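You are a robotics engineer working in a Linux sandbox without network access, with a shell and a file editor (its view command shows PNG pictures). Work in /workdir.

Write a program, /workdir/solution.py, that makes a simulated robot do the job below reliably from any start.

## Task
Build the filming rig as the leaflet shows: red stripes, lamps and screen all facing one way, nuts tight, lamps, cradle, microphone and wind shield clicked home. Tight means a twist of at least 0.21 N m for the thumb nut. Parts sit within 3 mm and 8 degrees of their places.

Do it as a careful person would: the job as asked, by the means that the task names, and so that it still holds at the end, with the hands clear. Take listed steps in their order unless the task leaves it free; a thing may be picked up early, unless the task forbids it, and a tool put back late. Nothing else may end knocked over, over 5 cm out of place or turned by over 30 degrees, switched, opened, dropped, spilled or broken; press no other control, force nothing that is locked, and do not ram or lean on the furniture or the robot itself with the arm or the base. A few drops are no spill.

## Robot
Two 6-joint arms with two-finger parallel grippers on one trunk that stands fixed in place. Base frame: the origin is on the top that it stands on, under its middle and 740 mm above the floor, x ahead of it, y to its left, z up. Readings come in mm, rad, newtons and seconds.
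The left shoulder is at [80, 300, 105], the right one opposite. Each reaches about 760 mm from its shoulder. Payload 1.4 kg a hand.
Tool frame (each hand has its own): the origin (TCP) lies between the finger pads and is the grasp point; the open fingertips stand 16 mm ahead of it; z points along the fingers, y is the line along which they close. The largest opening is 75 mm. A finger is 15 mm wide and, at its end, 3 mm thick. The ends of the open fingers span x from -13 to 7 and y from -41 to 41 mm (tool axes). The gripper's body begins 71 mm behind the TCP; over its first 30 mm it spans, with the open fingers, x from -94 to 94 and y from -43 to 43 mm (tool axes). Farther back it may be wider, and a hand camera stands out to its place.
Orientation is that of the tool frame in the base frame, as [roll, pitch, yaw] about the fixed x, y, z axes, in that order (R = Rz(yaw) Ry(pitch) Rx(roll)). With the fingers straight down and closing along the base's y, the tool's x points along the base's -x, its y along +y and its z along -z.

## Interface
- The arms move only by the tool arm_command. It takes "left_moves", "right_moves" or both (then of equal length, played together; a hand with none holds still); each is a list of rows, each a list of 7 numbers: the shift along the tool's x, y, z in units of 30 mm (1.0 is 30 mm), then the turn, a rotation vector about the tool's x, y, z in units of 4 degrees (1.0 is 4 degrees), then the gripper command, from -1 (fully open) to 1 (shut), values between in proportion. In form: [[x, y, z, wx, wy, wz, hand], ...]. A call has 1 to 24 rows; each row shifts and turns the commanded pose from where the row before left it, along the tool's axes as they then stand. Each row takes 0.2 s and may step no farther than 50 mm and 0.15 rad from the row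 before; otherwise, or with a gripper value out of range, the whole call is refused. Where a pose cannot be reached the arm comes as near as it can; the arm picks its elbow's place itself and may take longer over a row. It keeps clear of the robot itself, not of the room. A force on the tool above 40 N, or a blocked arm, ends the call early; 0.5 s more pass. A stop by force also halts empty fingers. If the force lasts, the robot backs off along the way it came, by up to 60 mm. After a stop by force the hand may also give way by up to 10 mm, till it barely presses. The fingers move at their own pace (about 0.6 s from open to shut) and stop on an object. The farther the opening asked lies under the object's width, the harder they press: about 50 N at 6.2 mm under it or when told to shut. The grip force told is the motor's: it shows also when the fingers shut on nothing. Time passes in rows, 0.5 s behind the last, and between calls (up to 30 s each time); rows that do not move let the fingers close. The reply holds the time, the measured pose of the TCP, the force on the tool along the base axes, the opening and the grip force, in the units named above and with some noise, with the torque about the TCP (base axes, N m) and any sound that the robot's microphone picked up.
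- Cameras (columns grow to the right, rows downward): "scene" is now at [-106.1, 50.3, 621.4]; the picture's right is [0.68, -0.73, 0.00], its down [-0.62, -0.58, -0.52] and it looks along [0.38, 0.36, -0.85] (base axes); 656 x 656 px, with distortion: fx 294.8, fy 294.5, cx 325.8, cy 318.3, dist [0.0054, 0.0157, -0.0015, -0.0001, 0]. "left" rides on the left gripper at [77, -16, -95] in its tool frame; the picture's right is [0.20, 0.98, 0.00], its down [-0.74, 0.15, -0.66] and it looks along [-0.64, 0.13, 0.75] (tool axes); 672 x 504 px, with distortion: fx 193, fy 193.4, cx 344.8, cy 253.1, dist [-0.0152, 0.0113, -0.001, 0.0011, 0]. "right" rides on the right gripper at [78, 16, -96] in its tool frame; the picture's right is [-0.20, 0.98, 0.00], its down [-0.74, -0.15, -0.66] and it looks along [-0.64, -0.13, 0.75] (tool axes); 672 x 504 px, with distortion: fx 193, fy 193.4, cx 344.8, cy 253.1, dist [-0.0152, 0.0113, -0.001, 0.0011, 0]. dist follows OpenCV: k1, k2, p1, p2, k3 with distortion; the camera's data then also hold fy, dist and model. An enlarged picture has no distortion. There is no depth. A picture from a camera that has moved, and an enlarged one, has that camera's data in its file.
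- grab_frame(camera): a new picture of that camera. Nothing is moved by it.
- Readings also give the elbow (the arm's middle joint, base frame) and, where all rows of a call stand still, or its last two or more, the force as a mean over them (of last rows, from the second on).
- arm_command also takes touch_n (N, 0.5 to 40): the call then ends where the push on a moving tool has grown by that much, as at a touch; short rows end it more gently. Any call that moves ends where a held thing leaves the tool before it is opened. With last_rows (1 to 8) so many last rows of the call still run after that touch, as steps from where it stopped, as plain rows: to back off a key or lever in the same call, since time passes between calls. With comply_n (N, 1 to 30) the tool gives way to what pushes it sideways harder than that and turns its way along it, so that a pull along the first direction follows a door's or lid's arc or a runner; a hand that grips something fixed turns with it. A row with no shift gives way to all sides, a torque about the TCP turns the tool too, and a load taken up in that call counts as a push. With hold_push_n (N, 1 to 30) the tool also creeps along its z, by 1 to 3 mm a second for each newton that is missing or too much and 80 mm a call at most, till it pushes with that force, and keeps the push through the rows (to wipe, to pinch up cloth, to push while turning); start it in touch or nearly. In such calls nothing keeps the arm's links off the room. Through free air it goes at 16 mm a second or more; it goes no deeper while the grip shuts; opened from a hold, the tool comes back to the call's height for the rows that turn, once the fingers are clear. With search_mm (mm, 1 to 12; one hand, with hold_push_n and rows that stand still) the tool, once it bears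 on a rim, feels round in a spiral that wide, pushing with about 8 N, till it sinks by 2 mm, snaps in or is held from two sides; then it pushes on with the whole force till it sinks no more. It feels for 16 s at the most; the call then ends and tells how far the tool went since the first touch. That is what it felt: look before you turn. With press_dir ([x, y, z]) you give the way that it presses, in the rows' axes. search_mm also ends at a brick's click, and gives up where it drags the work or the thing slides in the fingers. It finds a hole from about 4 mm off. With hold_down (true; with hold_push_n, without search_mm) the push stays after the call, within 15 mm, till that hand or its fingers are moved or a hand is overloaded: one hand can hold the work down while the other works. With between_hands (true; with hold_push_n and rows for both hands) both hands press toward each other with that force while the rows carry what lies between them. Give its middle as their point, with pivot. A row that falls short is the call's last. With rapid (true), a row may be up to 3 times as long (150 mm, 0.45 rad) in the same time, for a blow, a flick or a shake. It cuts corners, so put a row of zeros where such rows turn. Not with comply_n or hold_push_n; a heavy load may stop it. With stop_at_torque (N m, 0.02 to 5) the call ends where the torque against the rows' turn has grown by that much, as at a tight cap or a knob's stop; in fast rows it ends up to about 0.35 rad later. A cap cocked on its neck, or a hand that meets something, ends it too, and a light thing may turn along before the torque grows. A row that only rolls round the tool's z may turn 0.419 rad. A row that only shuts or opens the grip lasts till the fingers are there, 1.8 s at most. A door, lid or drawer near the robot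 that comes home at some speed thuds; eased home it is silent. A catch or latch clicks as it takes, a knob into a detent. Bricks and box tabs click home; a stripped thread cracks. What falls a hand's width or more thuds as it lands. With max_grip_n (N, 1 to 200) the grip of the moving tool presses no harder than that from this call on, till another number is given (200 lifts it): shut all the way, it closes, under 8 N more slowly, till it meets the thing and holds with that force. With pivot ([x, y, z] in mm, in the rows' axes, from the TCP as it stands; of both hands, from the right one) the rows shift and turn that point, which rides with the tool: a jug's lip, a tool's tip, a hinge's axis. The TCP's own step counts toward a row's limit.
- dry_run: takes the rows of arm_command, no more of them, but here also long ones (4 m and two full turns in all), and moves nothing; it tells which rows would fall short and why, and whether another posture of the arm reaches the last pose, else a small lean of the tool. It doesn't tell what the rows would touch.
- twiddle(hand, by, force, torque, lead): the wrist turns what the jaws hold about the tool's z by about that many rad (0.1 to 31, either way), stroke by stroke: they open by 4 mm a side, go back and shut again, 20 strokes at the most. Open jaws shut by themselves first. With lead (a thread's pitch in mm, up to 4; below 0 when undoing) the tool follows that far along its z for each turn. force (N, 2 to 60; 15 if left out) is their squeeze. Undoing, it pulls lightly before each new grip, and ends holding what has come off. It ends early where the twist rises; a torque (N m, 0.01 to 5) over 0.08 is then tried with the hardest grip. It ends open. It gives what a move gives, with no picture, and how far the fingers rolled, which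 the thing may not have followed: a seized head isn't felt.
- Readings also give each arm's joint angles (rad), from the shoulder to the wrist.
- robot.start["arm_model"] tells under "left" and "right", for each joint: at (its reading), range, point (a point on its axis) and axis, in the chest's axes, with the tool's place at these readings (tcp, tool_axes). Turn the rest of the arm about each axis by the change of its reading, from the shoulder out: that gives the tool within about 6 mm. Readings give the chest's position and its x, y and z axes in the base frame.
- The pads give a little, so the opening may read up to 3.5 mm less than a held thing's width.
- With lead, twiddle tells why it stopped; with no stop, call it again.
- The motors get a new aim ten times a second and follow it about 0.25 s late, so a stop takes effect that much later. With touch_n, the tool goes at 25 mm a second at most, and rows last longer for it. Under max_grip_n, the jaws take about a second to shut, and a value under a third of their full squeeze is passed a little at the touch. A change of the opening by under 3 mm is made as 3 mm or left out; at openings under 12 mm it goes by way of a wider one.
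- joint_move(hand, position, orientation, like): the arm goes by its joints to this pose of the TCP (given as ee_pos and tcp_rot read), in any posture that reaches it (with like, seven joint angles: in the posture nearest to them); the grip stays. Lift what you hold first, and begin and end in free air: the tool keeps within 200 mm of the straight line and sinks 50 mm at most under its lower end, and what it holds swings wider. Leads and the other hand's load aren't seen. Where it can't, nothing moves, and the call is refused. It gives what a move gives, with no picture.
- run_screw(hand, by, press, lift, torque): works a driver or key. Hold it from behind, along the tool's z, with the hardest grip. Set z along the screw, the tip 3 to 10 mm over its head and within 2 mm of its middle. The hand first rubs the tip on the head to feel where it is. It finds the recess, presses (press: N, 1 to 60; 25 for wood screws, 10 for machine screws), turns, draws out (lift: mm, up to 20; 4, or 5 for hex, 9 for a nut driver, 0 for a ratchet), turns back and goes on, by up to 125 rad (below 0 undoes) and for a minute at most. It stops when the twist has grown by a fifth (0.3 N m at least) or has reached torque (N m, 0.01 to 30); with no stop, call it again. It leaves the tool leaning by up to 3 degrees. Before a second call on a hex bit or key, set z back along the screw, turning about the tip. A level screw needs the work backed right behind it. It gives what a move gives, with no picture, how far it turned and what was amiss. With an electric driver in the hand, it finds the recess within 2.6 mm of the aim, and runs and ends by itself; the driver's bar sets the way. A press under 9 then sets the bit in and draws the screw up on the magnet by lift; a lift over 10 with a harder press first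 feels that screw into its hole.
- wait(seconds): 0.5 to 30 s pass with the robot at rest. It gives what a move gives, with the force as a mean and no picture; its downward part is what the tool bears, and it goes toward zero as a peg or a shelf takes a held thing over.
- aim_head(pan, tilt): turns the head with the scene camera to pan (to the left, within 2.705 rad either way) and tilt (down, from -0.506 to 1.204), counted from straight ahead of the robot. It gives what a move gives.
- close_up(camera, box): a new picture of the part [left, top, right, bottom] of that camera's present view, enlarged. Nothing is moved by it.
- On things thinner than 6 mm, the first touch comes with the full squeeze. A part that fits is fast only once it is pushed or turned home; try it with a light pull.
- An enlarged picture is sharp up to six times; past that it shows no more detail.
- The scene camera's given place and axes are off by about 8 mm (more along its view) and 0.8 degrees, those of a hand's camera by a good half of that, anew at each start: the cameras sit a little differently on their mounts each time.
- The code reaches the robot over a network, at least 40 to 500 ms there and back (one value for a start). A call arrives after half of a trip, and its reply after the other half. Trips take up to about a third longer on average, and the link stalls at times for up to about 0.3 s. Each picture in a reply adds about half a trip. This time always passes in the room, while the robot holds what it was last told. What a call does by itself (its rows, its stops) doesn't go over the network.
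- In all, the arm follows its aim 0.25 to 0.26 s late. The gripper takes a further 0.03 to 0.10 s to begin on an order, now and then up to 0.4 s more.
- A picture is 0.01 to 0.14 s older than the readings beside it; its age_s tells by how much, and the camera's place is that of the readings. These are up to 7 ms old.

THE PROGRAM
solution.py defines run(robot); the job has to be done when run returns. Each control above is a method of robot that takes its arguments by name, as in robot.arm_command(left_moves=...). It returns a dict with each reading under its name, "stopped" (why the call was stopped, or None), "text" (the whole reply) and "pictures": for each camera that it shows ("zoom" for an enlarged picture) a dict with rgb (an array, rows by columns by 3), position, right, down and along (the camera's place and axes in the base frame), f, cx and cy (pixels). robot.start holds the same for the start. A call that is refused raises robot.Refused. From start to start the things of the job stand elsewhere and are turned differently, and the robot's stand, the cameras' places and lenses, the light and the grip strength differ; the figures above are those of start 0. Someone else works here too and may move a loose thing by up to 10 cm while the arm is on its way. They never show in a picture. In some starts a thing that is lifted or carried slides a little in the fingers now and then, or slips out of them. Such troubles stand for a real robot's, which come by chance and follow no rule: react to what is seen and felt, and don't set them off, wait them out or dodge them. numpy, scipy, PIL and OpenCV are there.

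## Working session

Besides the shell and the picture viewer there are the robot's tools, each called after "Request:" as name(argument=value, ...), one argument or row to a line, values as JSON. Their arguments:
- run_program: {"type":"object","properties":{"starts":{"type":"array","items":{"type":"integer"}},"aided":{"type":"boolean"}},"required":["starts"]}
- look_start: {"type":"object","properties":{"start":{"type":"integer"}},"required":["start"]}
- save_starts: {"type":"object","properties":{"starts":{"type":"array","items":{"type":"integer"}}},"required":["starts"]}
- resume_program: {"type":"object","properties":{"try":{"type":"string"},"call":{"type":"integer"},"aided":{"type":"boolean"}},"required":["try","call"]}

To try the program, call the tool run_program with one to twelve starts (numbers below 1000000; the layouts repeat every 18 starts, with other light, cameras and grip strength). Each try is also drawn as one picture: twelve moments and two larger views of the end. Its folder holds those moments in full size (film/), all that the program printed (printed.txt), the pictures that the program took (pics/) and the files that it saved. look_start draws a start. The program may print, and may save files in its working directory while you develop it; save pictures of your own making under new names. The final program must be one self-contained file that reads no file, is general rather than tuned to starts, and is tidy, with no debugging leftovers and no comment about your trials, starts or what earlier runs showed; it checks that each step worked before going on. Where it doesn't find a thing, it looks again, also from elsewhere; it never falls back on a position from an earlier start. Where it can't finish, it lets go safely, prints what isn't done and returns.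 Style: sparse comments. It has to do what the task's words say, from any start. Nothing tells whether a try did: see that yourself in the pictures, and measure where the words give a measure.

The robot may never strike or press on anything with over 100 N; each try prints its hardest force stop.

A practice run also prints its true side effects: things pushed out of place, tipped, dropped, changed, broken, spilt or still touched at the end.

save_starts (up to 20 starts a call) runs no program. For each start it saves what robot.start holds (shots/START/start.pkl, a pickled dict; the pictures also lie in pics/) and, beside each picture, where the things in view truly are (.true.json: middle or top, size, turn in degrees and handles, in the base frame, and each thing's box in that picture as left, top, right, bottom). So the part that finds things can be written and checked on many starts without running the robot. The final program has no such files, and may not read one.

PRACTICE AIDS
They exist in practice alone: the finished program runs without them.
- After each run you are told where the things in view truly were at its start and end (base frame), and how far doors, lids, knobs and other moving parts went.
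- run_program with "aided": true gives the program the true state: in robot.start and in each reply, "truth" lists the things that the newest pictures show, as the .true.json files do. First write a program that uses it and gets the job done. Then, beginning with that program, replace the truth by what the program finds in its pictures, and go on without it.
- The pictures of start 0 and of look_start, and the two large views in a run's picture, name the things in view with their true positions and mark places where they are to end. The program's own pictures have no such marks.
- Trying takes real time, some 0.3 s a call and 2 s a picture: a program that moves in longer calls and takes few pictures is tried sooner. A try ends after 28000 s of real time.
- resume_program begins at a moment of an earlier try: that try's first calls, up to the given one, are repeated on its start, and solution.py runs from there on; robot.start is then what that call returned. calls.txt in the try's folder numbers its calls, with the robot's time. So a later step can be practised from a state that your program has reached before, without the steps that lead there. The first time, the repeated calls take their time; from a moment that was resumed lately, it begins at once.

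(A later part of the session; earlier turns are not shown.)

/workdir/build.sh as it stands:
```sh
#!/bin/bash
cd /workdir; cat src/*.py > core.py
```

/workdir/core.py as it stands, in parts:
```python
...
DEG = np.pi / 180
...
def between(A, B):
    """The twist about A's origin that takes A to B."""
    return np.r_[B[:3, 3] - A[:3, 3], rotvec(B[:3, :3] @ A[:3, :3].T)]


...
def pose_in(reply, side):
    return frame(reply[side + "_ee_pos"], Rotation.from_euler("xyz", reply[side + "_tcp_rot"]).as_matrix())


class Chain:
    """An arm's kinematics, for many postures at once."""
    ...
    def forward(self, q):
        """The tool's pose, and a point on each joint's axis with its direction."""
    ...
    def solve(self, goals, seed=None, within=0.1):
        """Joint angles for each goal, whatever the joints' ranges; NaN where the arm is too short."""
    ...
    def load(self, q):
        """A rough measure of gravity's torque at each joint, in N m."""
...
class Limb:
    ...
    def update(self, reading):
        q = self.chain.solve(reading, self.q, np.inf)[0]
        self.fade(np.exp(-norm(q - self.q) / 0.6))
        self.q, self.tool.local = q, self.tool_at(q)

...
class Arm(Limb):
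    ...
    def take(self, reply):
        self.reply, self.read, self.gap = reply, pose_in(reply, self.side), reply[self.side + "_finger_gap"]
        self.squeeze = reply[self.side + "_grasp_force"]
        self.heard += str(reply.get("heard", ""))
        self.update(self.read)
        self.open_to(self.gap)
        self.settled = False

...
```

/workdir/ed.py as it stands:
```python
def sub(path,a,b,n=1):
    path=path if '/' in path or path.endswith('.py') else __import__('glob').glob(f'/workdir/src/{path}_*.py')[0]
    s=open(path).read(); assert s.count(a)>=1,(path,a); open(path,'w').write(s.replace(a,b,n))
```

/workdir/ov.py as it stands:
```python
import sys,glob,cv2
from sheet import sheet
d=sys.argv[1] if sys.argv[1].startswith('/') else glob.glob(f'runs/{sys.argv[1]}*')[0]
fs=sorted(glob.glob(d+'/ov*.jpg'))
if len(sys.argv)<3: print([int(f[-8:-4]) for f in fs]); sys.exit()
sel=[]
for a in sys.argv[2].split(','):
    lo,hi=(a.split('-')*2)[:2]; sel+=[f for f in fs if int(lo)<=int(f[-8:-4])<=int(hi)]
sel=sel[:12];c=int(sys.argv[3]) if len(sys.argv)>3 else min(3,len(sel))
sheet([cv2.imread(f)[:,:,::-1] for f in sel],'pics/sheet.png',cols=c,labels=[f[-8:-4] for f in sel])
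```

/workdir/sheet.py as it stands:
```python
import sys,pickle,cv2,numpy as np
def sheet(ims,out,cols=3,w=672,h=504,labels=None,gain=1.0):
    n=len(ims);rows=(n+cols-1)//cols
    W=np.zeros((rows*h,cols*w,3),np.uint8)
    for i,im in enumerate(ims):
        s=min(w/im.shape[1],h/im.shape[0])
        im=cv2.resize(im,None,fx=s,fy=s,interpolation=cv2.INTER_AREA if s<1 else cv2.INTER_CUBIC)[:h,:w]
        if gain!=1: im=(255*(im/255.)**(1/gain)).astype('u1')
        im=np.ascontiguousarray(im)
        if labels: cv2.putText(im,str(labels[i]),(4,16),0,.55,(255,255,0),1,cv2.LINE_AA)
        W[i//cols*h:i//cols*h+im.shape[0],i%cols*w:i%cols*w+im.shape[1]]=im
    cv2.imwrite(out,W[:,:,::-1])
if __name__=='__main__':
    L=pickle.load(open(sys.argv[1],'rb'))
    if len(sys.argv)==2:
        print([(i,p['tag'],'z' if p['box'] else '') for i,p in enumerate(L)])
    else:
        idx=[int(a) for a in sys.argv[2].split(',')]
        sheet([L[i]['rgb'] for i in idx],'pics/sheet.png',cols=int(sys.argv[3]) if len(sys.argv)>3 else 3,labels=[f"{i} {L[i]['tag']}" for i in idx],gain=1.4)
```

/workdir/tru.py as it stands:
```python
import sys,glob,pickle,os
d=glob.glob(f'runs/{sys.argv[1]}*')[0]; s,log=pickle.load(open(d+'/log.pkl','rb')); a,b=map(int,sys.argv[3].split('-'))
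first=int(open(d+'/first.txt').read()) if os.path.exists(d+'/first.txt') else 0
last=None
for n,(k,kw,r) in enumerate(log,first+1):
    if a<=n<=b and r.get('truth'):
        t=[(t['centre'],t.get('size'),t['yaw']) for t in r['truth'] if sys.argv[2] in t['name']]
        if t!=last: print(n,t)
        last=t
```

```bash
cd /workdir; python tru.py 029_start69 remote 44-140 | cut -c1-100 | head -30; awk '/SLIP \(forced\)/{f=1} f' runs/029_start69/dev.txt | cut -c1-150 | grep -v "fit remote" | head -90
```

```text
44 [([352.0, -17.0, 9.0], [50.0, 30.0, 18.0], 61.0)]
45 [([352.0, -18.0, 23.0], [50.0, 30.0, 18.0], 61.0)]
49 [([353.0, -20.0, 113.0], [50.0, 30.0, 18.0], 60.0)]
50 [([286.0, 212.0, 27.0], [50.0, 30.0, 18.0], 39.0)]
94 [([287.0, 213.0, 27.0], [50.0, 30.0, 18.0], 39.0)]
98 [([268.0, 202.0, 27.0], [50.0, 30.0, 18.0], 33.0)]
99 [([236.0, 181.0, 27.0], [50.0, 30.0, 18.0], 22.0)]
100 [([235.0, 181.0, 27.0], [50.0, 30.0, 18.0], 22.0)]
102 [([229.0, 180.0, 27.0], [50.0, 30.0, 18.0], 21.0)]
103 [([228.0, 179.0, 27.0], [50.0, 30.0, 18.0], 23.0)]
104 [([228.0, 180.0, 27.0], [50.0, 30.0, 18.0], 23.0)]
105 [([210.0, 129.0, 9.0], [50.0, 30.0, 18.0], 0.0)]
106 [([209.0, 128.0, 9.0], [50.0, 30.0, 18.0], -1.0)]
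SLIP (forced) row 8
  [52] t102 approach/travel2/travel at [359. 227. 107.] F [ 1.  0. -1.] gap 0.0 44.2
Trouble with the remote: it has slipped out.
== [52] t=102 remote trouble
  [53] t103 recover2/recover/grip at [359. 227. 107.] F [1. 0. 0.] gap 11.9 0.1
  [55] t109 look_from_above/travel2/travel at [313. 238. 203.] F [-0.  1. -1.] gap 11.9 0.0
   [57] fit base+0 0.75 moved [ 1.7  0.5 -0.3] 0.3deg 1.0s
  [59] t120 look_from_above/travel2/travel at [240. 285. 205.] F [1. 1. 2.] gap 11.9 0.1
   [61] fit base+0 0.68 moved [ 0.5 -0.3  0.1] 0.1deg 0.5s
   [62] fit base+0 0.73 moved [0.6 0.6 0.9] 0.2deg 0.5s
   [62] agreement remote 0.79
  [64] t133 look_from_above/travel2/travel at [226. 223. 206.] F [-0.  0. -1.] gap 11.9 0.0
   [66] fit base+0 0.72 moved [-1.1  0.9  0.2] 0.3deg 0.9s
   [67] fit base+0 0.66 moved [ 0.7  0.8 -0.4] 0.4deg 0.8s
   [67] agreement remote 0.83
  [69] t145 make_way/travel2/travel at [240. 596. 180.] F [-0. -0. -0.] gap 11.9 0.0
  [72] t152 look_from_above/travel2/travel at [205. -82. 204.] F [0. 0. 0.] gap 74.9 0.0
   [74] fit base+0 0.75 moved [ 0.7 -0.3 -0.5] 0.1deg 0.2s
  [76] t160 look_from_above/travel2/travel at [268.   8. 207.] F [-2. -2. -0.] gap 74.9 0.1
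   [78] fit base+0 0.80 moved [-0.2 -0.3  0.3] 0.1deg 0.4s
  [80] t168 look_from_above/travel2/travel at [253. 104. 205.] F [ 0. -1. -1.] gap 74.9 0.0
   [82] fit base+0 0.77 moved [ 0.  -0.5 -0.3] 0.3deg 0.5s
  [84] t176 look_from_above/travel2/travel at [186. 104. 205.] F [-1. -1. -1.] gap 74.9 0.2
   [86] fit base+0 0.73 moved [ 0.5 -0.3 -1. ] 0.2deg 0.4s
  [89] t187 approach/travel2/travel at [237. 154.   0.] F [-4. -5. -2.] gap 65.2 0.0
  [90] t188 approach/travel2/travel at [262. 187.  41.] F [-2. -2. -2.] gap 65.2 0.0
   [92] fit base+0 0.19 moved [ 0. -0.  0.] 0.0deg 0.3s
   [92] fit lamp tray+6 0.31 moved [-0. -0.  0.] 0.0deg 0.4s
   [92] fit bar+0 0.26 moved [ 0. -0.  0.] 0.0deg 0.2s
  [94] t195 approach/travel2/travel at [219. 125. -66.] F [ 1. -1. -0.] gap 65.2 0.0
   [96] fit lamp tray+6 0.32 moved [0. 0. 0.] 0.0deg 0.3s
   [96] fit base+0 0.27 moved [0. 0. 0.] 0.0deg 0.2s
   [96] fit bar+0 0.20 moved [-0. -0.  0.] 0.0deg 0.1s
  [99] t202 make_way/travel2/travel at [192.  98. -42.] F [2. 1. 4.] gap 65.2 0.3
Trouble with the remote: something is in the hand's way.
== [100] t=203 remote trouble
  [104] t209 rise/move/follow at [202. 176.  -6.] F [-2. -8.  7.] gap 64.8 0.2 right hand out of reach, approached as far as the arm can: row 6 (row 6
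  [107] t212 make_way/travel2/travel at [156.  76. -46.] F [4. 5. 8.] gap 65.2 0.7 right hand out of reach, approached as far as the arm can: row 2 (r
Trouble with the remote: something is in the hand's way.
== [108] t=213 remote trouble
  [112] t219 rise/move/follow at [163.  94. -41.] F [ -0. -18.  19.] gap 63.4 0.0 right hand out of reach, approached as far as the arm can: row 5 (ro
  [115] t221 make_way/travel2/travel at [161.  92. -41.] F [ 9. -5. 16.] gap 64.4 0.1 right hand out of reach, approached as far as the arm can: row 1
Trouble with the remote: something is in the hand's way.
== [116] t=222 remote trouble
   [118] STOP stopped in row 3 (right hand): the force on the tool passed its limit at 40 N (the readings are from after the stop); the commanded pose
  [119] t224 rise/move/follow at [162.  89. -41.] F [-1. -2.  0.] gap 65.2 0.0 right hand out of reach, approached as far as the arm can: row 3 (row 3
  [122] t227 make_way/travel2/travel at [162.  91. -43.] F [-1. -0. -0.] gap 65.2 0.0 right hand out of reach, approached as far as the arm can: row 1
Trouble with the remote: something is in the hand's way.
== [123] t=228 remote trouble
  [127] t232 rise/move/follow at [162.  91. -43.] F [-0. -2.  2.] gap 65.2 0.1 right hand out of reach, approached as far as the arm can: row 1 (row 1
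  [130] t234 make_way/travel2/travel at [161.  91. -43.] F [ 0. -1.  0.] gap 65.2 0.1 right hand out of reach, approached as far as the arm can: row 1
Trouble with the remote: something is in the hand's way.
FAILED 0 the remote cannot be set in 131
== [131] t=236 0 remote failed
  [134] t240 park/travel2/travel at [ 333. -201.   97.] F [-1.  0. -1.] gap 65.2 0.0 right hand out of reach, approached as far as the arm can: row 2 
  [137] t247 park/travel2/travel at [409. 304. 150.] F [-2. -1. -2.] gap 11.9 0.1 stops so far: 1, the hardest at 40 N
  [140] t251 make_way/travel2/travel at [ 368. -267.  119.] F [ 3. -0.  1.] gap 65.2 0.0 right hand out of reach, approached as far as the arm can: ro
Trouble with the microphone: something is in the hand's way.
== [141] t=252 microphone trouble
  [143] t256 look_from_above/travel2/travel at [188. 304. 205.] F [-0.  0.  0.] gap 11.9 0.1 stops so far: 1, the hardest at 40 N
   [145] fit base+0 0.70 moved [ 1.9  5.6 -0.5] 0.9deg 0.9s
   [145] fit phone tray+5 0.76 moved [ 1.2 -4.6 -2.4] 0.7deg 1.2s
   [145] fit lamp tray+6 0.16 moved [-0.  0.  0.] 0.0deg 0.6s
   [145] fit shield+0 0.07 moved [-0.  0.  0.] 0.0deg 0.2s
   [145] find shield True [413.  31.   0.] 0 0.1s
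  [147] t267 approach/travel2/travel at [267. 512. 118.] F [-2. -2. -1.] gap 38.2 0.0 stops so far: 1, the hardest at 40 N
   [149] fit phone tray+5 0.80 moved [2.4 0.9 0. ] 0.3deg 1.3s
   [149] fit base+0 0.66 moved [1.6 4.5 0.1] 0.7deg 0.8s
  [150] t272 pick/move/follow at [270. 515. 110.] F [ 1. -0.  0.] gap 38.2 0.1 stops so far: 1, the hardest at 40 N
   [152] fit phone tray+5 0.84 moved [ 0.1 -0.1 -0.1] 0.1deg 0.2s
   [152] agreement microphone 0.83
   [152] agreement microphone 0.83
  [153] t276 seize/move/follow at [270. 515.  56.] F [0. 0. 1.] gap 38.2 0.1 stops so far: 1, the hardest at 40 N
   [155] fit phone tray+5 0.85 moved [0.5 0.1 0.1] 0.0deg 0.1s
   [155] agreement microphone 0.88
   [155] agreement microphone 0.88
  [156] t278 settle/move/follow at [269. 514.  52.] F [0. 0. 0.] gap 38.2 0.1 stops so far: 1, the hardest at 40 N
  [158] t280 settle/move/follow at [269. 514.  51.] F [-0.  0. -0.] gap 38.2 0.1 stops so far: 1, the hardest at 40 N
  [160] t282 pick/seize/grip at [270. 514.  50.] F [-0. -1. -0.] gap 20.5 57.5 stops so far: 1, the hardest at 40 N
  [161] t284 rise/move/follow at [270. 514.  76.] F [-0. -1. -2.] gap 20.5 57.8 stops so far: 1, the hardest at 40 N
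   [163] fit base+0 0.64 moved [-0.   0.2  0.1] 0.1deg 0.3s
   [163] fit microphone+0 0.80 moved [ 0.   0.2 -0.1] 0.1deg 0.1s
  [165] t293 approach/travel2/travel at [267. 260.  85.] F [ 2. -1. -0.] gap 20.5 58.2 OFF [ 0.3 -0.4 28.8] [-0.1  0.   0.1] stops so far: 1, the hard
   [167] fit base+0 0.70 moved [0.3 0.3 0.1] 0.3deg 0.8s
   [167] fit lamp tray+6 0.14 moved [-0. -0.  0.] 0.0deg 0.5s
   [167] fit microphone+0 0.83 moved [-0.1 -0.  -0.1] 0.1deg 0.3s
  [168] t298 line_up/move/follow at [266. 259.  77.] F [0. 0. 0.] gap 20.5 58.0 OFF [-0.1 -1.1 21.1] [ 0.  -0.1 -0.2] stops so far: 1, the hardest at 
   [170] fit base+0 0.75 moved [0.8 1.1 0.4] 0.3deg 0.3s
   [170] fit microphone+0 0.82 moved [-0.2  0.1  0.3] 0.1deg 0.1s
  [171] t301 line_up/move/follow at [267. 260.  74.] F [-0.  1. -1.] gap 20.5 57.8 OFF [ 0.4 -0.5 17.7] [-0.1 -0.  -0.2] stops so far: 1, the hardest 
```

View /workdir/runs/029_start69/film.png

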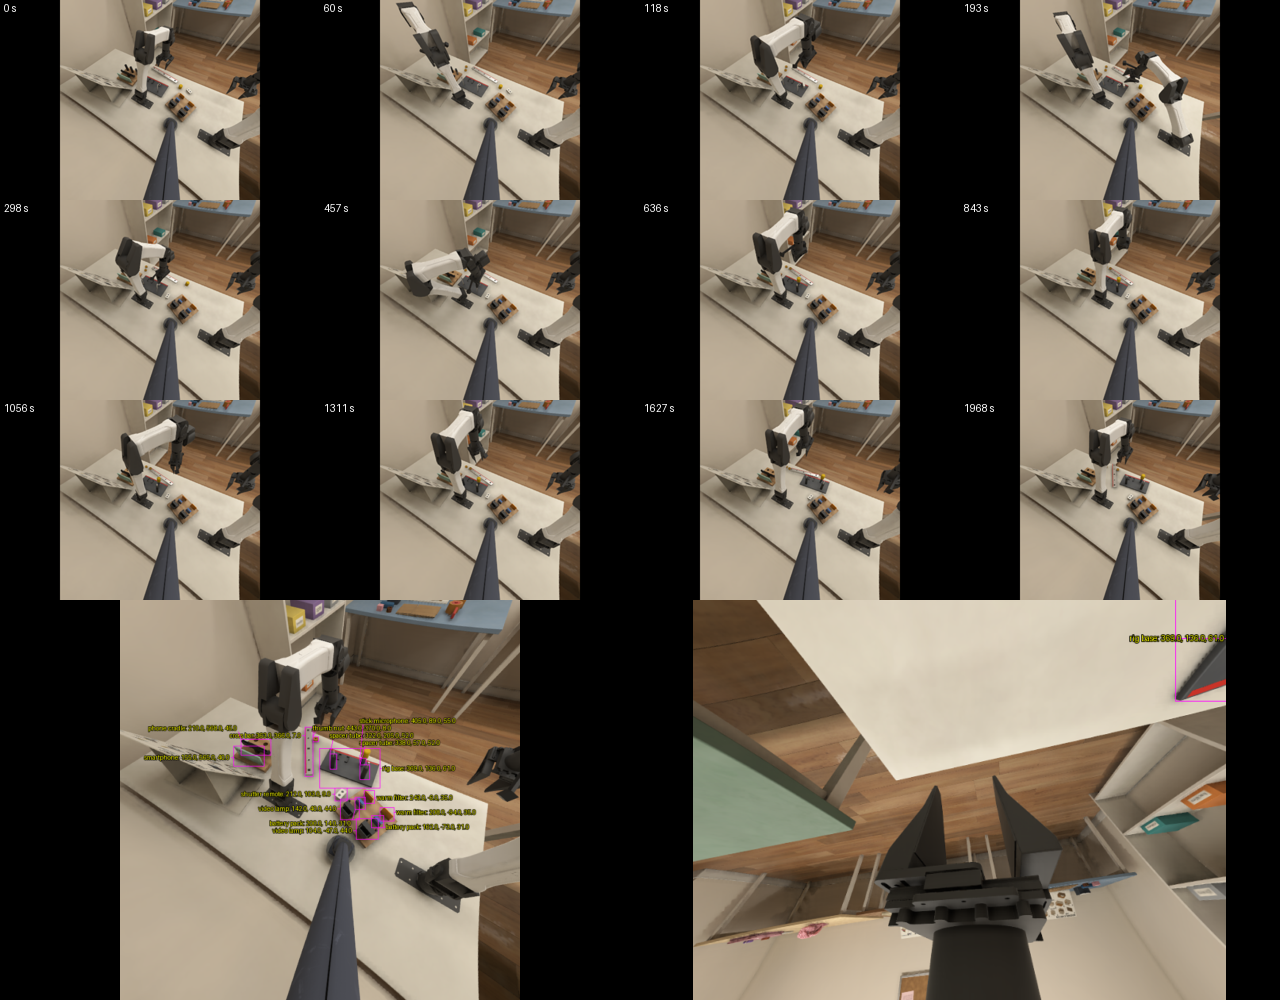

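```bash
cd /workdir; cat > rd.py <<'E'
import sys,glob,pickle,numpy as np
np.set_printoptions(precision=2,suppress=True,linewidth=190)
d=glob.glob(f'runs/{sys.argv[1]}*')[0]; s,log=pickle.load(open(d+'/log.pkl','rb')); a,b=map(int,sys.argv[3].split('-')); side=sys.argv[2]
for n,(k,kw,r) in enumerate(log,1):
    if a<=n<=b and side+'_ee_pos' in r and k!='wait':
        ex=[l[:150] for l in r['text'].split('\n') if l and not l.startswith(('left_','right_','chest','head','time','left joints','right joints','truth'))]
        print(n,k,len(kw.get(side+'_moves',[])),np.round(kw.get('position',[])),np.round(r[side+'_ee_pos']),np.round(np.degrees(r[side+'_joint angles'])).astype(int),np.round(r[side+'_force']),*ex)
E
python rd.py 029_start69 right 84-100; python - <<'E'
import pickle,numpy as np
s,log=pickle.load(open('/workdir/runs/029_start69/log.pkl','rb'))
print(np.degrees(s['arm_model']['right']['range']).round())
E
```

```text
84 arm_command 11 [] [194. 100. 209.] [71 30  0 46 83 90  0] [-1. -1. -1.]
87 joint_move 0 [192. 100. 209.] [194.  99. 207.] [71 30  0 47 83 90  0] [1. 1. 2.]
88 arm_command 24 [] [286. 212. 176.] [ 53  50   0  37  70  56 103] [-5. -4. -2.]
89 arm_command 1 [] [287. 213. 173.] [ 53  50   0  37  70  56 104] [-4. -5. -2.]
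90 arm_command 4 [] [288. 213. 125.] [ 53  59   0  30  77  57 104] [-2. -2. -2.]
93 joint_move 0 [287. 212. 123.] [287. 213. 124.] [ 53  59   0  30  77  57 104] [1. 2. 0.]
94 arm_command 5 [] [288. 212.  70.] [ 53  62   0  35  73  59 104] [ 1. -1. -0.]
97 joint_move 0 [288. 212.  77.] [288. 212.  71.] [ 53  62   0  35  73  59 104] [ 1. -0.  0.]
98 arm_command 24 [] [272. 191.  40.] [ 53  69   0  30  84  55 104] [4. 1. 7.] right hand out of reach, approached as far as the arm can: row 4 (row 4: joint 4 at its end (1 is at the shoulder); short by 17.0 mm and 0.07 rad)
99 arm_command 5 [] [242. 160.  43.] [54 59  0 45 83 58 99] [2. 1. 4.]
[[-148.  173.]
 [ -88.  118.]
 [   0.    0.]
 [   2.  175.]
 [ -88.   88.]
 [   2.  178.]
 [-118.  118.]]
```

```bash
cd /workdir; python - <<'E'
from core import *
import pickle,glob
np.set_printoptions(precision=1,suppress=True,linewidth=190)
s,log=pickle.load(open('/workdir/runs/029_start69/log.pkl','rb'))
c=Chain(s,'right'); q=c.at
for n,(k,kw,r) in enumerate(log[:100],1):
    if 'right_ee_pos' in r:
        q=c.solve(pose_in(r,'right'),q,np.inf)[0]; j=np.array(r['right_joint angles'])[c.JOINTS]; q2=c.solve(pose_in(r,'right'),j,np.inf)[0]
        if n>86: print(n,q/DEG,q2/DEG,j/DEG,between(c.forward(q)[0],pose_in(r,'right'))[:3],between(c.forward(j)[0],pose_in(r,'right'))[:3])
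E
```

```text
87 [71.3 30.3 46.5 82.7 89.6  0.2] [71.3 30.3 46.5 82.7 89.6  0.2] [71.3 30.4 46.5 82.7 89.6  0.2] [-0. -0. -0.] [-0.6  0.   1. ]
88 [ 53.   80.8   5.7 120.8  56.2 103.1] [ 53.   50.   37.1  70.7  56.3 103.4] [ 53.   50.   37.3  70.5  56.3 103.4] [ 60.5  80.4 125.6] [-0.3 -0.2  0.7]
89 [ 52.9  85.    5.7 111.   56.  103.7] [ 52.9  50.3  37.3  70.4  55.9 104.1] [ 52.9  50.4  37.1  70.5  56.  104.1] [ 46.2  61.3 166.7] [-0.4 -0.1  0.3]
90 [ 53.1  78.8   5.7 100.3  57.3 103.9] [ 53.1  58.8  29.9  76.8  57.3 104. ] [ 53.1  58.9  29.7  77.   57.3 103.9] [21.4 28.6 77.6] [0.  0.2 0.3]
91 [ 53.1  77.6   5.7  98.3  57.3 103.8] [ 53.1  59.1  29.2  77.3  57.3 103.9] [ 53.1  58.8  29.7  77.   57.3 103.9] [16.8 22.5 66.7] [ 0.   0.2 -0.5]
93 [ 53.2  79.2   5.7 100.8  57.3 103.8] [ 53.2  58.8  30.1  76.9  57.3 103.9] [ 53.2  58.8  30.1  76.9  57.3 104. ] [22.3 29.9 79.2] [ 0.4 -0.2  0.2]
94 [ 53.3  93.6   5.7 114.   58.8 104. ] [ 53.3  61.8  35.   73.4  58.8 104.3] [ 53.3  61.9  35.   73.4  58.7 104.2] [ 65.3  87.8 130.4] [-0.4  0.2  0.5]
95 [ 53.3  87.5   5.7 103.3  58.8 104.1] [ 53.4  61.8  35.1  73.4  58.8 104.3] [ 53.3  61.8  35.   73.4  58.7 104.2] [35.8 48.3 97.6] [-0.5  0.2  0. ]
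97 [ 53.3  88.    5.7 111.3  58.7 104.1] [ 53.4  61.8  34.9  73.4  58.8 104.3] [ 53.3  61.8  35.   73.4  58.7 104.2] [51.9 69.9 92.9] [-0.5  0.3  0.1]
98 [ 52.6  86.9   5.7 104.9  55.3 103.7] [ 52.6  68.3  30.1  84.   55.3 103.8] [ 52.6  68.5  29.8  84.2  55.3 103.7] [20.8 27.3 52.7] [0.1 0.3 0.9]
99 [ 53.9  94.2   5.7 126.4  58.4  98.6] [53.9 59.5 45.3 83.2 58.3 98.8] [53.9 59.5 45.3 83.3 58.4 98.7] [46.7 64.2 78.2] [0.1 0.2 0. ]
100 [ 54.   94.2   5.7 126.8  58.4  98.6] [54.  59.3 45.7 83.3 58.4 98.8] [53.9 59.4 45.5 83.4 58.4 98.8] [46.5 64.  77. ] [-0.5  0.2  0.1]
```

```bash
cd /workdir; python - <<'E'
from ed import sub
sub('50','''    def update(self, reading):
        q = self.chain.solve(reading, self.q, np.inf)[0]''','''    def update(self, reading, angles):
        q = self.chain.solve(reading, np.take(angles, self.chain.JOINTS), np.inf)[0]''')
sub('55','''        self.update(self.read)''','''        self.update(self.read, reply[self.side + "_joint angles"])''')
E
./build.sh; python tru.py 029_start57 remote 44-184 | cut -c1-100 | head -30; awk '/SLIP \(forced\)/{f=1} f' runs/029_start57/dev.txt | cut -c1-150 | grep -v "fit \(base\|lamp\)" | head -90
```

```text
44 [([345.0, 74.0, 24.0], [50.0, 30.0, 18.0], 92.0)]
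46 [([339.0, 374.0, 9.0], [50.0, 30.0, 18.0], 88.0)]
149 [([339.0, 374.0, 9.0], [50.0, 30.0, 18.0], 89.0)]
150 [([339.0, 374.0, 36.0], [50.0, 30.0, 18.0], 89.0)]
154 [([410.0, 182.0, 99.0], [50.0, 30.0, 18.0], 11.0)]
155 [([314.0, 20.0, 233.0], [50.0, 30.0, 18.0], 164.0)]
166 [([314.0, 20.0, 234.0], [50.0, 30.0, 18.0], 164.0)]
171 [([318.0, 23.0, 234.0], [50.0, 30.0, 18.0], 165.0)]
172 [([317.0, 22.0, 234.0], [50.0, 30.0, 18.0], 165.0)]
173 [([318.0, 22.0, 234.0], [50.0, 30.0, 18.0], 165.0)]
175 [([319.0, 23.0, 233.0], [50.0, 30.0, 18.0], 166.0)]
176 [([318.0, 22.0, 233.0], [50.0, 30.0, 18.0], 165.0)]
181 [([316.0, 21.0, 233.0], [50.0, 30.0, 18.0], 165.0)]
182 [([415.0, 269.0, 131.0], [50.0, 30.0, 18.0], -8.0)]
183 [([397.0, 302.0, 136.0], [50.0, 30.0, 18.0], -1.0)]
184 [([397.0, 302.0, 136.0], [50.0, 30.0, 18.0], 0.0)]
SLIP (forced) row 14
  [48] t100 approach/travel2/travel at [321. 389.  70.] F [-0.  1. -0.] gap 0.0 44.9 OFF [ 51.5 -50.4  36.9] [-1.7  0.1  0.4]
Trouble with the remote: it has slipped out.
== [48] t=100 remote trouble
  [49] t101 recover2/recover/grip at [321. 389.  70.] F [ 0. -1.  0.] gap 12.1 0.0
  [51] t108 look_from_above/travel2/travel at [274. 374. 203.] F [ 1.  0. -1.] gap 12.1 0.0
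   [53] fit bar+0 0.19 moved [-0. -0. -0.] 0.0deg 0.6s
   [53] find bar True [415. 481.  -0.] -17 0.8s
  [55] t121 look_from_above/travel2/travel at [462. 582. 208.] F [5. 4. 4.] gap 12.1 0.1
   [58] fit remote+0 0.62 moved [-0.4  0.8  0.1] 0.6deg 0.2s
   [58] fit remote+0 0.42 moved [-0.6  0.1 -0. ] 0.4deg 0.3s
   [58] fit remote+0 0.34 moved [ 0.1 -0.6  0.6] 2.0deg 0.5s
   [58] fit remote+0 0.33 moved [0.2 1.  0.5] 2.2deg 0.7s
   [58] fit remote+0 0.45 moved [-0.6 -0.7 -0.1] 0.7deg 0.6s
   [58] fit remote+0 0.41 moved [ 1.2 -2.  -0.1] 0.9deg 0.8s
   [58] fit remote+0 0.43 moved [-0.1 -1.5 -0.6] 7.9deg 0.8s
   [58] fit remote+0 0.53 moved [0.9 1.5 0. ] 7.0deg 0.8s
   [58] fit remote+0 0.19 moved [-0.4 -0.5  0.5] 1.9deg 0.8s
   [58] fit remote+0 0.19 moved [-0.4 -0.5  0.5] 1.9deg 0.8s
   [58] fit remote+0 0.62 moved [-0.4  0.8  0.1] 0.6deg 0.5s
   [58] agreement remote 0.64
  [60] t133 look_from_above/travel2/travel at [466. 516. 120.] F [ 0. -0.  0.] gap 12.1 0.1
   [62] fit phone tray+5 0.14 moved [-0.  0.  0.] 0.0deg 1.9s
   [62] fit bar+0 0.13 moved [-0. -0. -0.] 0.0deg 1.1s
   [62] fit nut+0 0.00 moved [-0. -0. -0.] 0.0deg 0.9s
   [62] fit nut+0 0.00 moved [-0.  0. -0.] 0.0deg 0.8s
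   [63] fit bar+0 0.09 moved [-0. -0. -0.] 0.0deg 0.1s
   [63] fit remote+0 0.04 moved [-0.9  1.3  0.7] 2.5deg 0.2s
   [63] fit remote+0 0.04 moved [-0.9  1.3  0.7] 2.5deg 0.2s
   [63] fit remote+0 0.13 moved [-4.2  0.5 -0.6] 2.3deg 0.3s
   [63] fit remote+0 0.02 moved [-0.2 -0.7 -0.5] 0.4deg 0.4s
   [63] fit remote+0 0.02 moved [ 1.3 -0.3 -0.9] 2.2deg 0.7s
   [63] fit remote+0 0.02 moved [ 0.  -0.1 -0. ] 1.0deg 0.8s
   [63] fit remote+0 0.02 moved [ 1.9 -0.3 -0.1] 1.2deg 0.8s
  [66] t147 look_from_above/travel2/travel at [450. 509. 104.] F [-1. -1. -1.] gap 12.1 0.0 left hand out of reach, approached as far as the arm can: 
Trouble with the remote: something is in the hand's way.
== [67] t=148 remote trouble
  [70] t153 look_from_above/travel2/travel at [418. 625. 174.] F [5. 3. 3.] gap 12.1 0.0
Trouble with the remote: something is in the hand's way.
== [71] t=154 remote trouble
  [73] t161 look_from_above/travel2/travel at [275. 374. 207.] F [-2. -0. -1.] gap 12.1 0.0
  [77] t172 look_from_above/travel2/travel at [462. 585. 206.] F [5. 2. 3.] gap 12.1 0.1
   [80] fit remote+0 0.66 moved [ 0.6 -0.   0.3] 2.2deg 0.5s
   [80] fit remote+0 0.71 moved [ 0.9 -0.2  0.5] 0.6deg 0.4s
   [80] fit remote+0 0.42 moved [-0.4 -1.9 -0.7] 3.6deg 0.6s
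   [80] fit remote+0 0.39 moved [ 0.2 -1.3 -0.2] 3.5deg 0.6s
   [80] fit remote+0 0.47 moved [0.6 1.3 0.5] 3.4deg 0.2s
   [80] fit remote+0 0.57 moved [-0.1 -0.2 -0.5] 3.4deg 0.3s
   [80] fit remote+0 0.35 moved [ 1.1 -0.2  0.5] 5.6deg 0.4s
   [80] fit remote+0 0.61 moved [2.6 2.  1.7] 11.5deg 0.1s
   [80] fit remote+0 0.66 moved [ 0.7 -0.7  0.2] 2.2deg 0.3s
   [80] fit remote+0 0.77 moved [-1.2  3.1  2. ] 6.4deg 0.3s
   [80] fit remote+0 0.66 moved [ 0.6 -0.   0.3] 2.2deg 0.2s
   [80] agreement remote 0.62
  [82] t184 look_from_above/travel2/travel at [464. 512. 118.] F [1. 1. 0.] gap 12.1 0.0
   [84] fit phone tray+5 0.13 moved [-0. -0.  0.] 0.0deg 1.5s
   [84] fit bar+0 0.11 moved [-0. -0. -0.] 0.0deg 0.4s
   [84] fit nut+0 0.00 moved [-0. -0. -0.] 0.0deg 0.4s
   [84] fit nut+0 0.00 moved [-0. -0. -0.] 0.0deg 0.4s
   [85] fit bar+0 0.03 moved [-0. -0. -0.] 0.0deg 0.2s
   [85] fit remote+0 0.02 moved [5.1 0.2 1.5] 2.6deg 0.4s
   [85] fit remote+0 0.05 moved [ 1.6 -1.9 -0.8] 1.7deg 0.3s
   [85] fit remote+0 0.21 moved [ 2.1 -3.2  7. ] 31.7deg 0.2s
   [85] fit remote+0 0.02 moved [-8.  -1.9 -2.8] 3.2deg 0.3s
   [85] fit remote+0 0.02 moved [-8.1 -1.9 -2.7] 3.2deg 0.4s
   [85] fit remote+0 0.42 moved [10.2  1.6 13.8] 36.4deg 0.6s
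   [85] fit remote+0 0.31 moved [ 0.6  0.3 25.2] 41.5deg 0.6s
   [85] fit remote+0 0.03 moved [0.3 0.5 0.5] 0.6deg 0.4s
   [85] fit remote+0 0.18 moved [ 6.  -1.4  9.2] 11.6deg 0.3s
  [88] t196 look_from_above/travel2/travel at [440. 501.  87.] F [2. 2. 0.] gap 12.1 0.0 left hand out of reach, approached as far as the arm can: row
Trouble with the remote: something is in the hand's way.
== [89] t=198 remote trouble
  [92] t203 look_from_above/travel2/travel at [401. 627. 173.] F [1. 1. 0.] gap 12.1 0.0
Trouble with the remote: something is in the hand's way.
== [93] t=204 remote trouble
  [95] t210 look_from_above/travel2/travel at [275. 376. 205.] F [2. 1. 2.] gap 12.1 0.1
  [99] t221 look_from_above/travel2/travel at [462. 582. 208.] F [-2. -2. -2.] gap 12.1 0.1
   [102] fit remote+0 0.47 moved [0.4 2.2 1.1] 2.8deg 0.1s
   [102] fit remote+0 0.37 moved [-0.8 -4.  -4.5] 7.5deg 0.2s
   [102] fit remote+0 0.37 moved [ 0.3 -0.1  0.1] 2.8deg 0.2s
   [102] fit remote+0 0.29 moved [1.2 0.6 0.8] 9.7deg 0.2s
   [102] fit remote+0 0.15 moved [0.9 0.9 0.3] 1.9deg 0.3s
   [102] fit remote+0 0.43 moved [0.2 0.3 0.2] 8.8deg 0.2s
   [102] fit remote+0 0.40 moved [ 2.5 -0.6  3.2] 13.4deg 0.2s
   [102] fit remote+0 0.09 moved [ 0.7 -2.7 -0.5] 0.4deg 0.3s
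   [102] fit remote+0 0.47 moved [0.3 2.7 1.4] 2.8deg 0.1s
   [102] fit remote+0 0.47 moved [0.3 2.7 1.4] 2.8deg 0.1s
   [102] fit remote+0 0.47 moved [0.4 2.2 1.1] 2.8deg 0.1s
   [102] agreement remote 0.48
  [104] t231 look_from_above/travel2/travel at [296. 390. 203.] F [0. 0. 1.] gap 12.1 0.1
```

```bash
cd /workdir; awk '/\[104\]/{f=1} f' runs/029_start57/dev.txt | cut -c1-150 | grep -v "fit \(base\|lamp\)" | awk '!/fit remote/ || $1>"[140]"' | head -80; python ov.py 029_start57 58,108-112,147,163-173 4
```

```text
  [104] t231 look_from_above/travel2/travel at [296. 390. 203.] F [0. 0. 1.] gap 12.1 0.1
   [107] agreement remote 0.74
  [109] t243 look_from_above/travel2/travel at [313. 326. 205.] F [0. 1. 0.] gap 12.1 0.1
   [112] agreement remote 0.84
  [114] t253 make_way/travel2/travel at [238. 597. 182.] F [-0. -1. -1.] gap 12.1 0.1
  [117] t259 look_from_above/travel2/travel at [206. -82. 204.] F [ 0.  0. -1.] gap 75.1 0.1
  [121] t266 look_from_above/travel2/travel at [268.  10. 205.] F [ 0. -0. -0.] gap 75.1 0.0
   [123] fit nut+0 0.42 moved [-0. -0.  0.] 0.0deg 0.2s
   [123] fit nut+0 0.45 moved [-0. -0.  0.] 0.0deg 0.3s
  [125] t275 look_from_above/travel2/travel at [251. 102. 205.] F [ 1. -0.  1.] gap 75.1 0.1
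  [129] t282 look_from_above/travel2/travel at [185. 104. 201.] F [1. 2. 2.] gap 75.1 0.1
   [131] fit nut+0 0.42 moved [-0. -0. -0.] 0.0deg 0.1s
  [133] t293 make_way/travel2/travel at [ 410. -297.  152.] F [1. 1. 1.] gap 75.1 0.0
  [136] t299 approach/travel2/travel at [339. 391.  50.] F [-1. -1. -0.] gap 46.1 0.0
  [139] t302 pick/move/follow at [339. 388.  41.] F [-2. -1.  0.] gap 46.1 0.1
   [141] fit remote+0 0.75 moved [-0.2  0.9  0.1] 0.1deg 0.1s
   [141] agreement remote 0.83
   [141] agreement remote 0.83
  [142] t305 seize/move/follow at [341. 389.  30.] F [-1.  1.  2.] gap 46.1 0.0
   [144] fit remote+0 0.75 moved [0.2 0.2 0.2] 0.1deg 0.2s
   [144] agreement remote 0.85
   [144] agreement remote 0.85
  [145] t308 settle/move/follow at [338. 389.  21.] F [0. 0. 2.] gap 46.1 0.0
  [147] t310 settle/move/follow at [338. 389.  21.] F [-1. -0.  0.] gap 46.1 0.0
  [149] t312 pick/seize/grip at [340. 389.  21.] F [2. 1. 0.] gap 29.0 58.9
  [150] t314 rise/move/follow at [339. 388.  48.] F [ 1.  0. -1.] gap 29.0 58.6 OFF [ 68.5 -69.8  13.8] [ 1.2  0.5 -2.3]
   [152] fit remote+0 0.85 moved [ 0.1 -0.1  0.7] 0.4deg 0.2s
  [155] t328 hand_over/travel2/travel at [296.  28. 244.] F [ 2. -0. -0.] gap 29.0 59.3
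   [157] fit remote+0 0.81 moved [ 0.4  0.6 -0.4] 0.6deg 0.1s
  [159] t335 hand_over/travel2/travel at [293. -78. 248.] F [ 2. -0.  1.] gap 65.0 0.2
   [161] fit remote+0 0.77 moved [ 2.9 -0.2  0.2] 0.6deg 0.2s
   [161] agreement remote 0.81
   [161] agreement remote 0.81
  [162] t339 settle/move/follow at [299. -39. 242.] F [-2. -1. -0.] gap 65.0 0.1
   [164] fit remote+0 0.72 moved [-0.1  0.   0.9] 0.2deg 0.4s
   [164] agreement remote 0.78
   [164] agreement remote 0.78
  [165] t342 settle/move/follow at [305. -14. 238.] F [-0.  0. -1.] gap 65.0 0.1
   [167] fit remote+0 0.71 moved [-0.3  0.2  0.6] 0.1deg 0.8s
  [168] t344 seize/move/follow at [311.   8. 234.] F [-1. -3. -1.] gap 65.0 0.1
   [170] fit remote+0 0.68 moved [ 2.6  2.8 -0. ] 0.5deg 0.2s
   [170] agreement remote 0.70
   [170] fit remote+0 0.68 moved [0. 0. 0.] 0.0deg 0.1s
   [170] agreement remote 0.70
  [171] t347 settle/move/follow at [312.  15. 234.] F [-2. -2. -0.] gap 65.0 0.1
  [173] t349 settle/move/follow at [312.  17. 234.] F [-0. -1. -0.] gap 65.0 0.0
  [175] t352 hand_over/seize/grip at [312.  18. 235.] F [-0. -3. -1.] gap 58.1 59.0
Trouble with the remote: the fingers missed it.
FAILED 0 the remote cannot be set in 175
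== [175] t=352 0 remote failed
== [175] t=352 remote trouble
  [176] t353 recover2/recover/grip at [312.  17. 233.] F [ 1. -0. -0.] gap 70.0 0.1
  [177] t356 draw_back/move/follow at [303. -40. 243.] F [1. 0. 1.] gap 70.0 0.0
  [179] t363 park/travel2/travel at [ 409. -297.  151.] F [-3.  0. -2.] gap 70.0 0.1
  [183] t373 park/travel2/travel at [409. 296. 154.] F [0. 0. 0.] gap 29.0 58.8
== [184] t=374 remote trouble
errors [ 0.    0.48 -0.46  0.36 -1.57  3.13] [ 0.    0.05 -0.02  0.51  0.22 -0.  ] [-0.   -0.   -3.21 -0.01 -1.1   0.  ] [ 78.18 -13.14 -92.19]
errors [-1.05 -0.57 -1.24 -1.08 -2.79 -0.77] [ 0.    0.08  0.22 -0.46  0.17  0.  ] [-13.05  -8.48  -1.09  -0.3   -0.31  -0.  ] [ 73.51  17.17 -95.2 ]
   base (array([0., 0., 0.]), -0.0)
   lamp tray (array([ -48.7, -244.8,   -0. ]), 1.5)
   phone tray (array([-44.4, 317.8,   0. ]), -14.1)
   bar (array([174.9,  87.6,  -0. ]), -16.2)
   shield (array([  93.2, -218.7,   -0. ]), 0.2)
   nut (array([144.6, 215.9,  -0. ]), 17.0)
   nut (array([101.8, 282.5,   0. ]), 17.5)
finished
calls 184 pics 40 real 693
```

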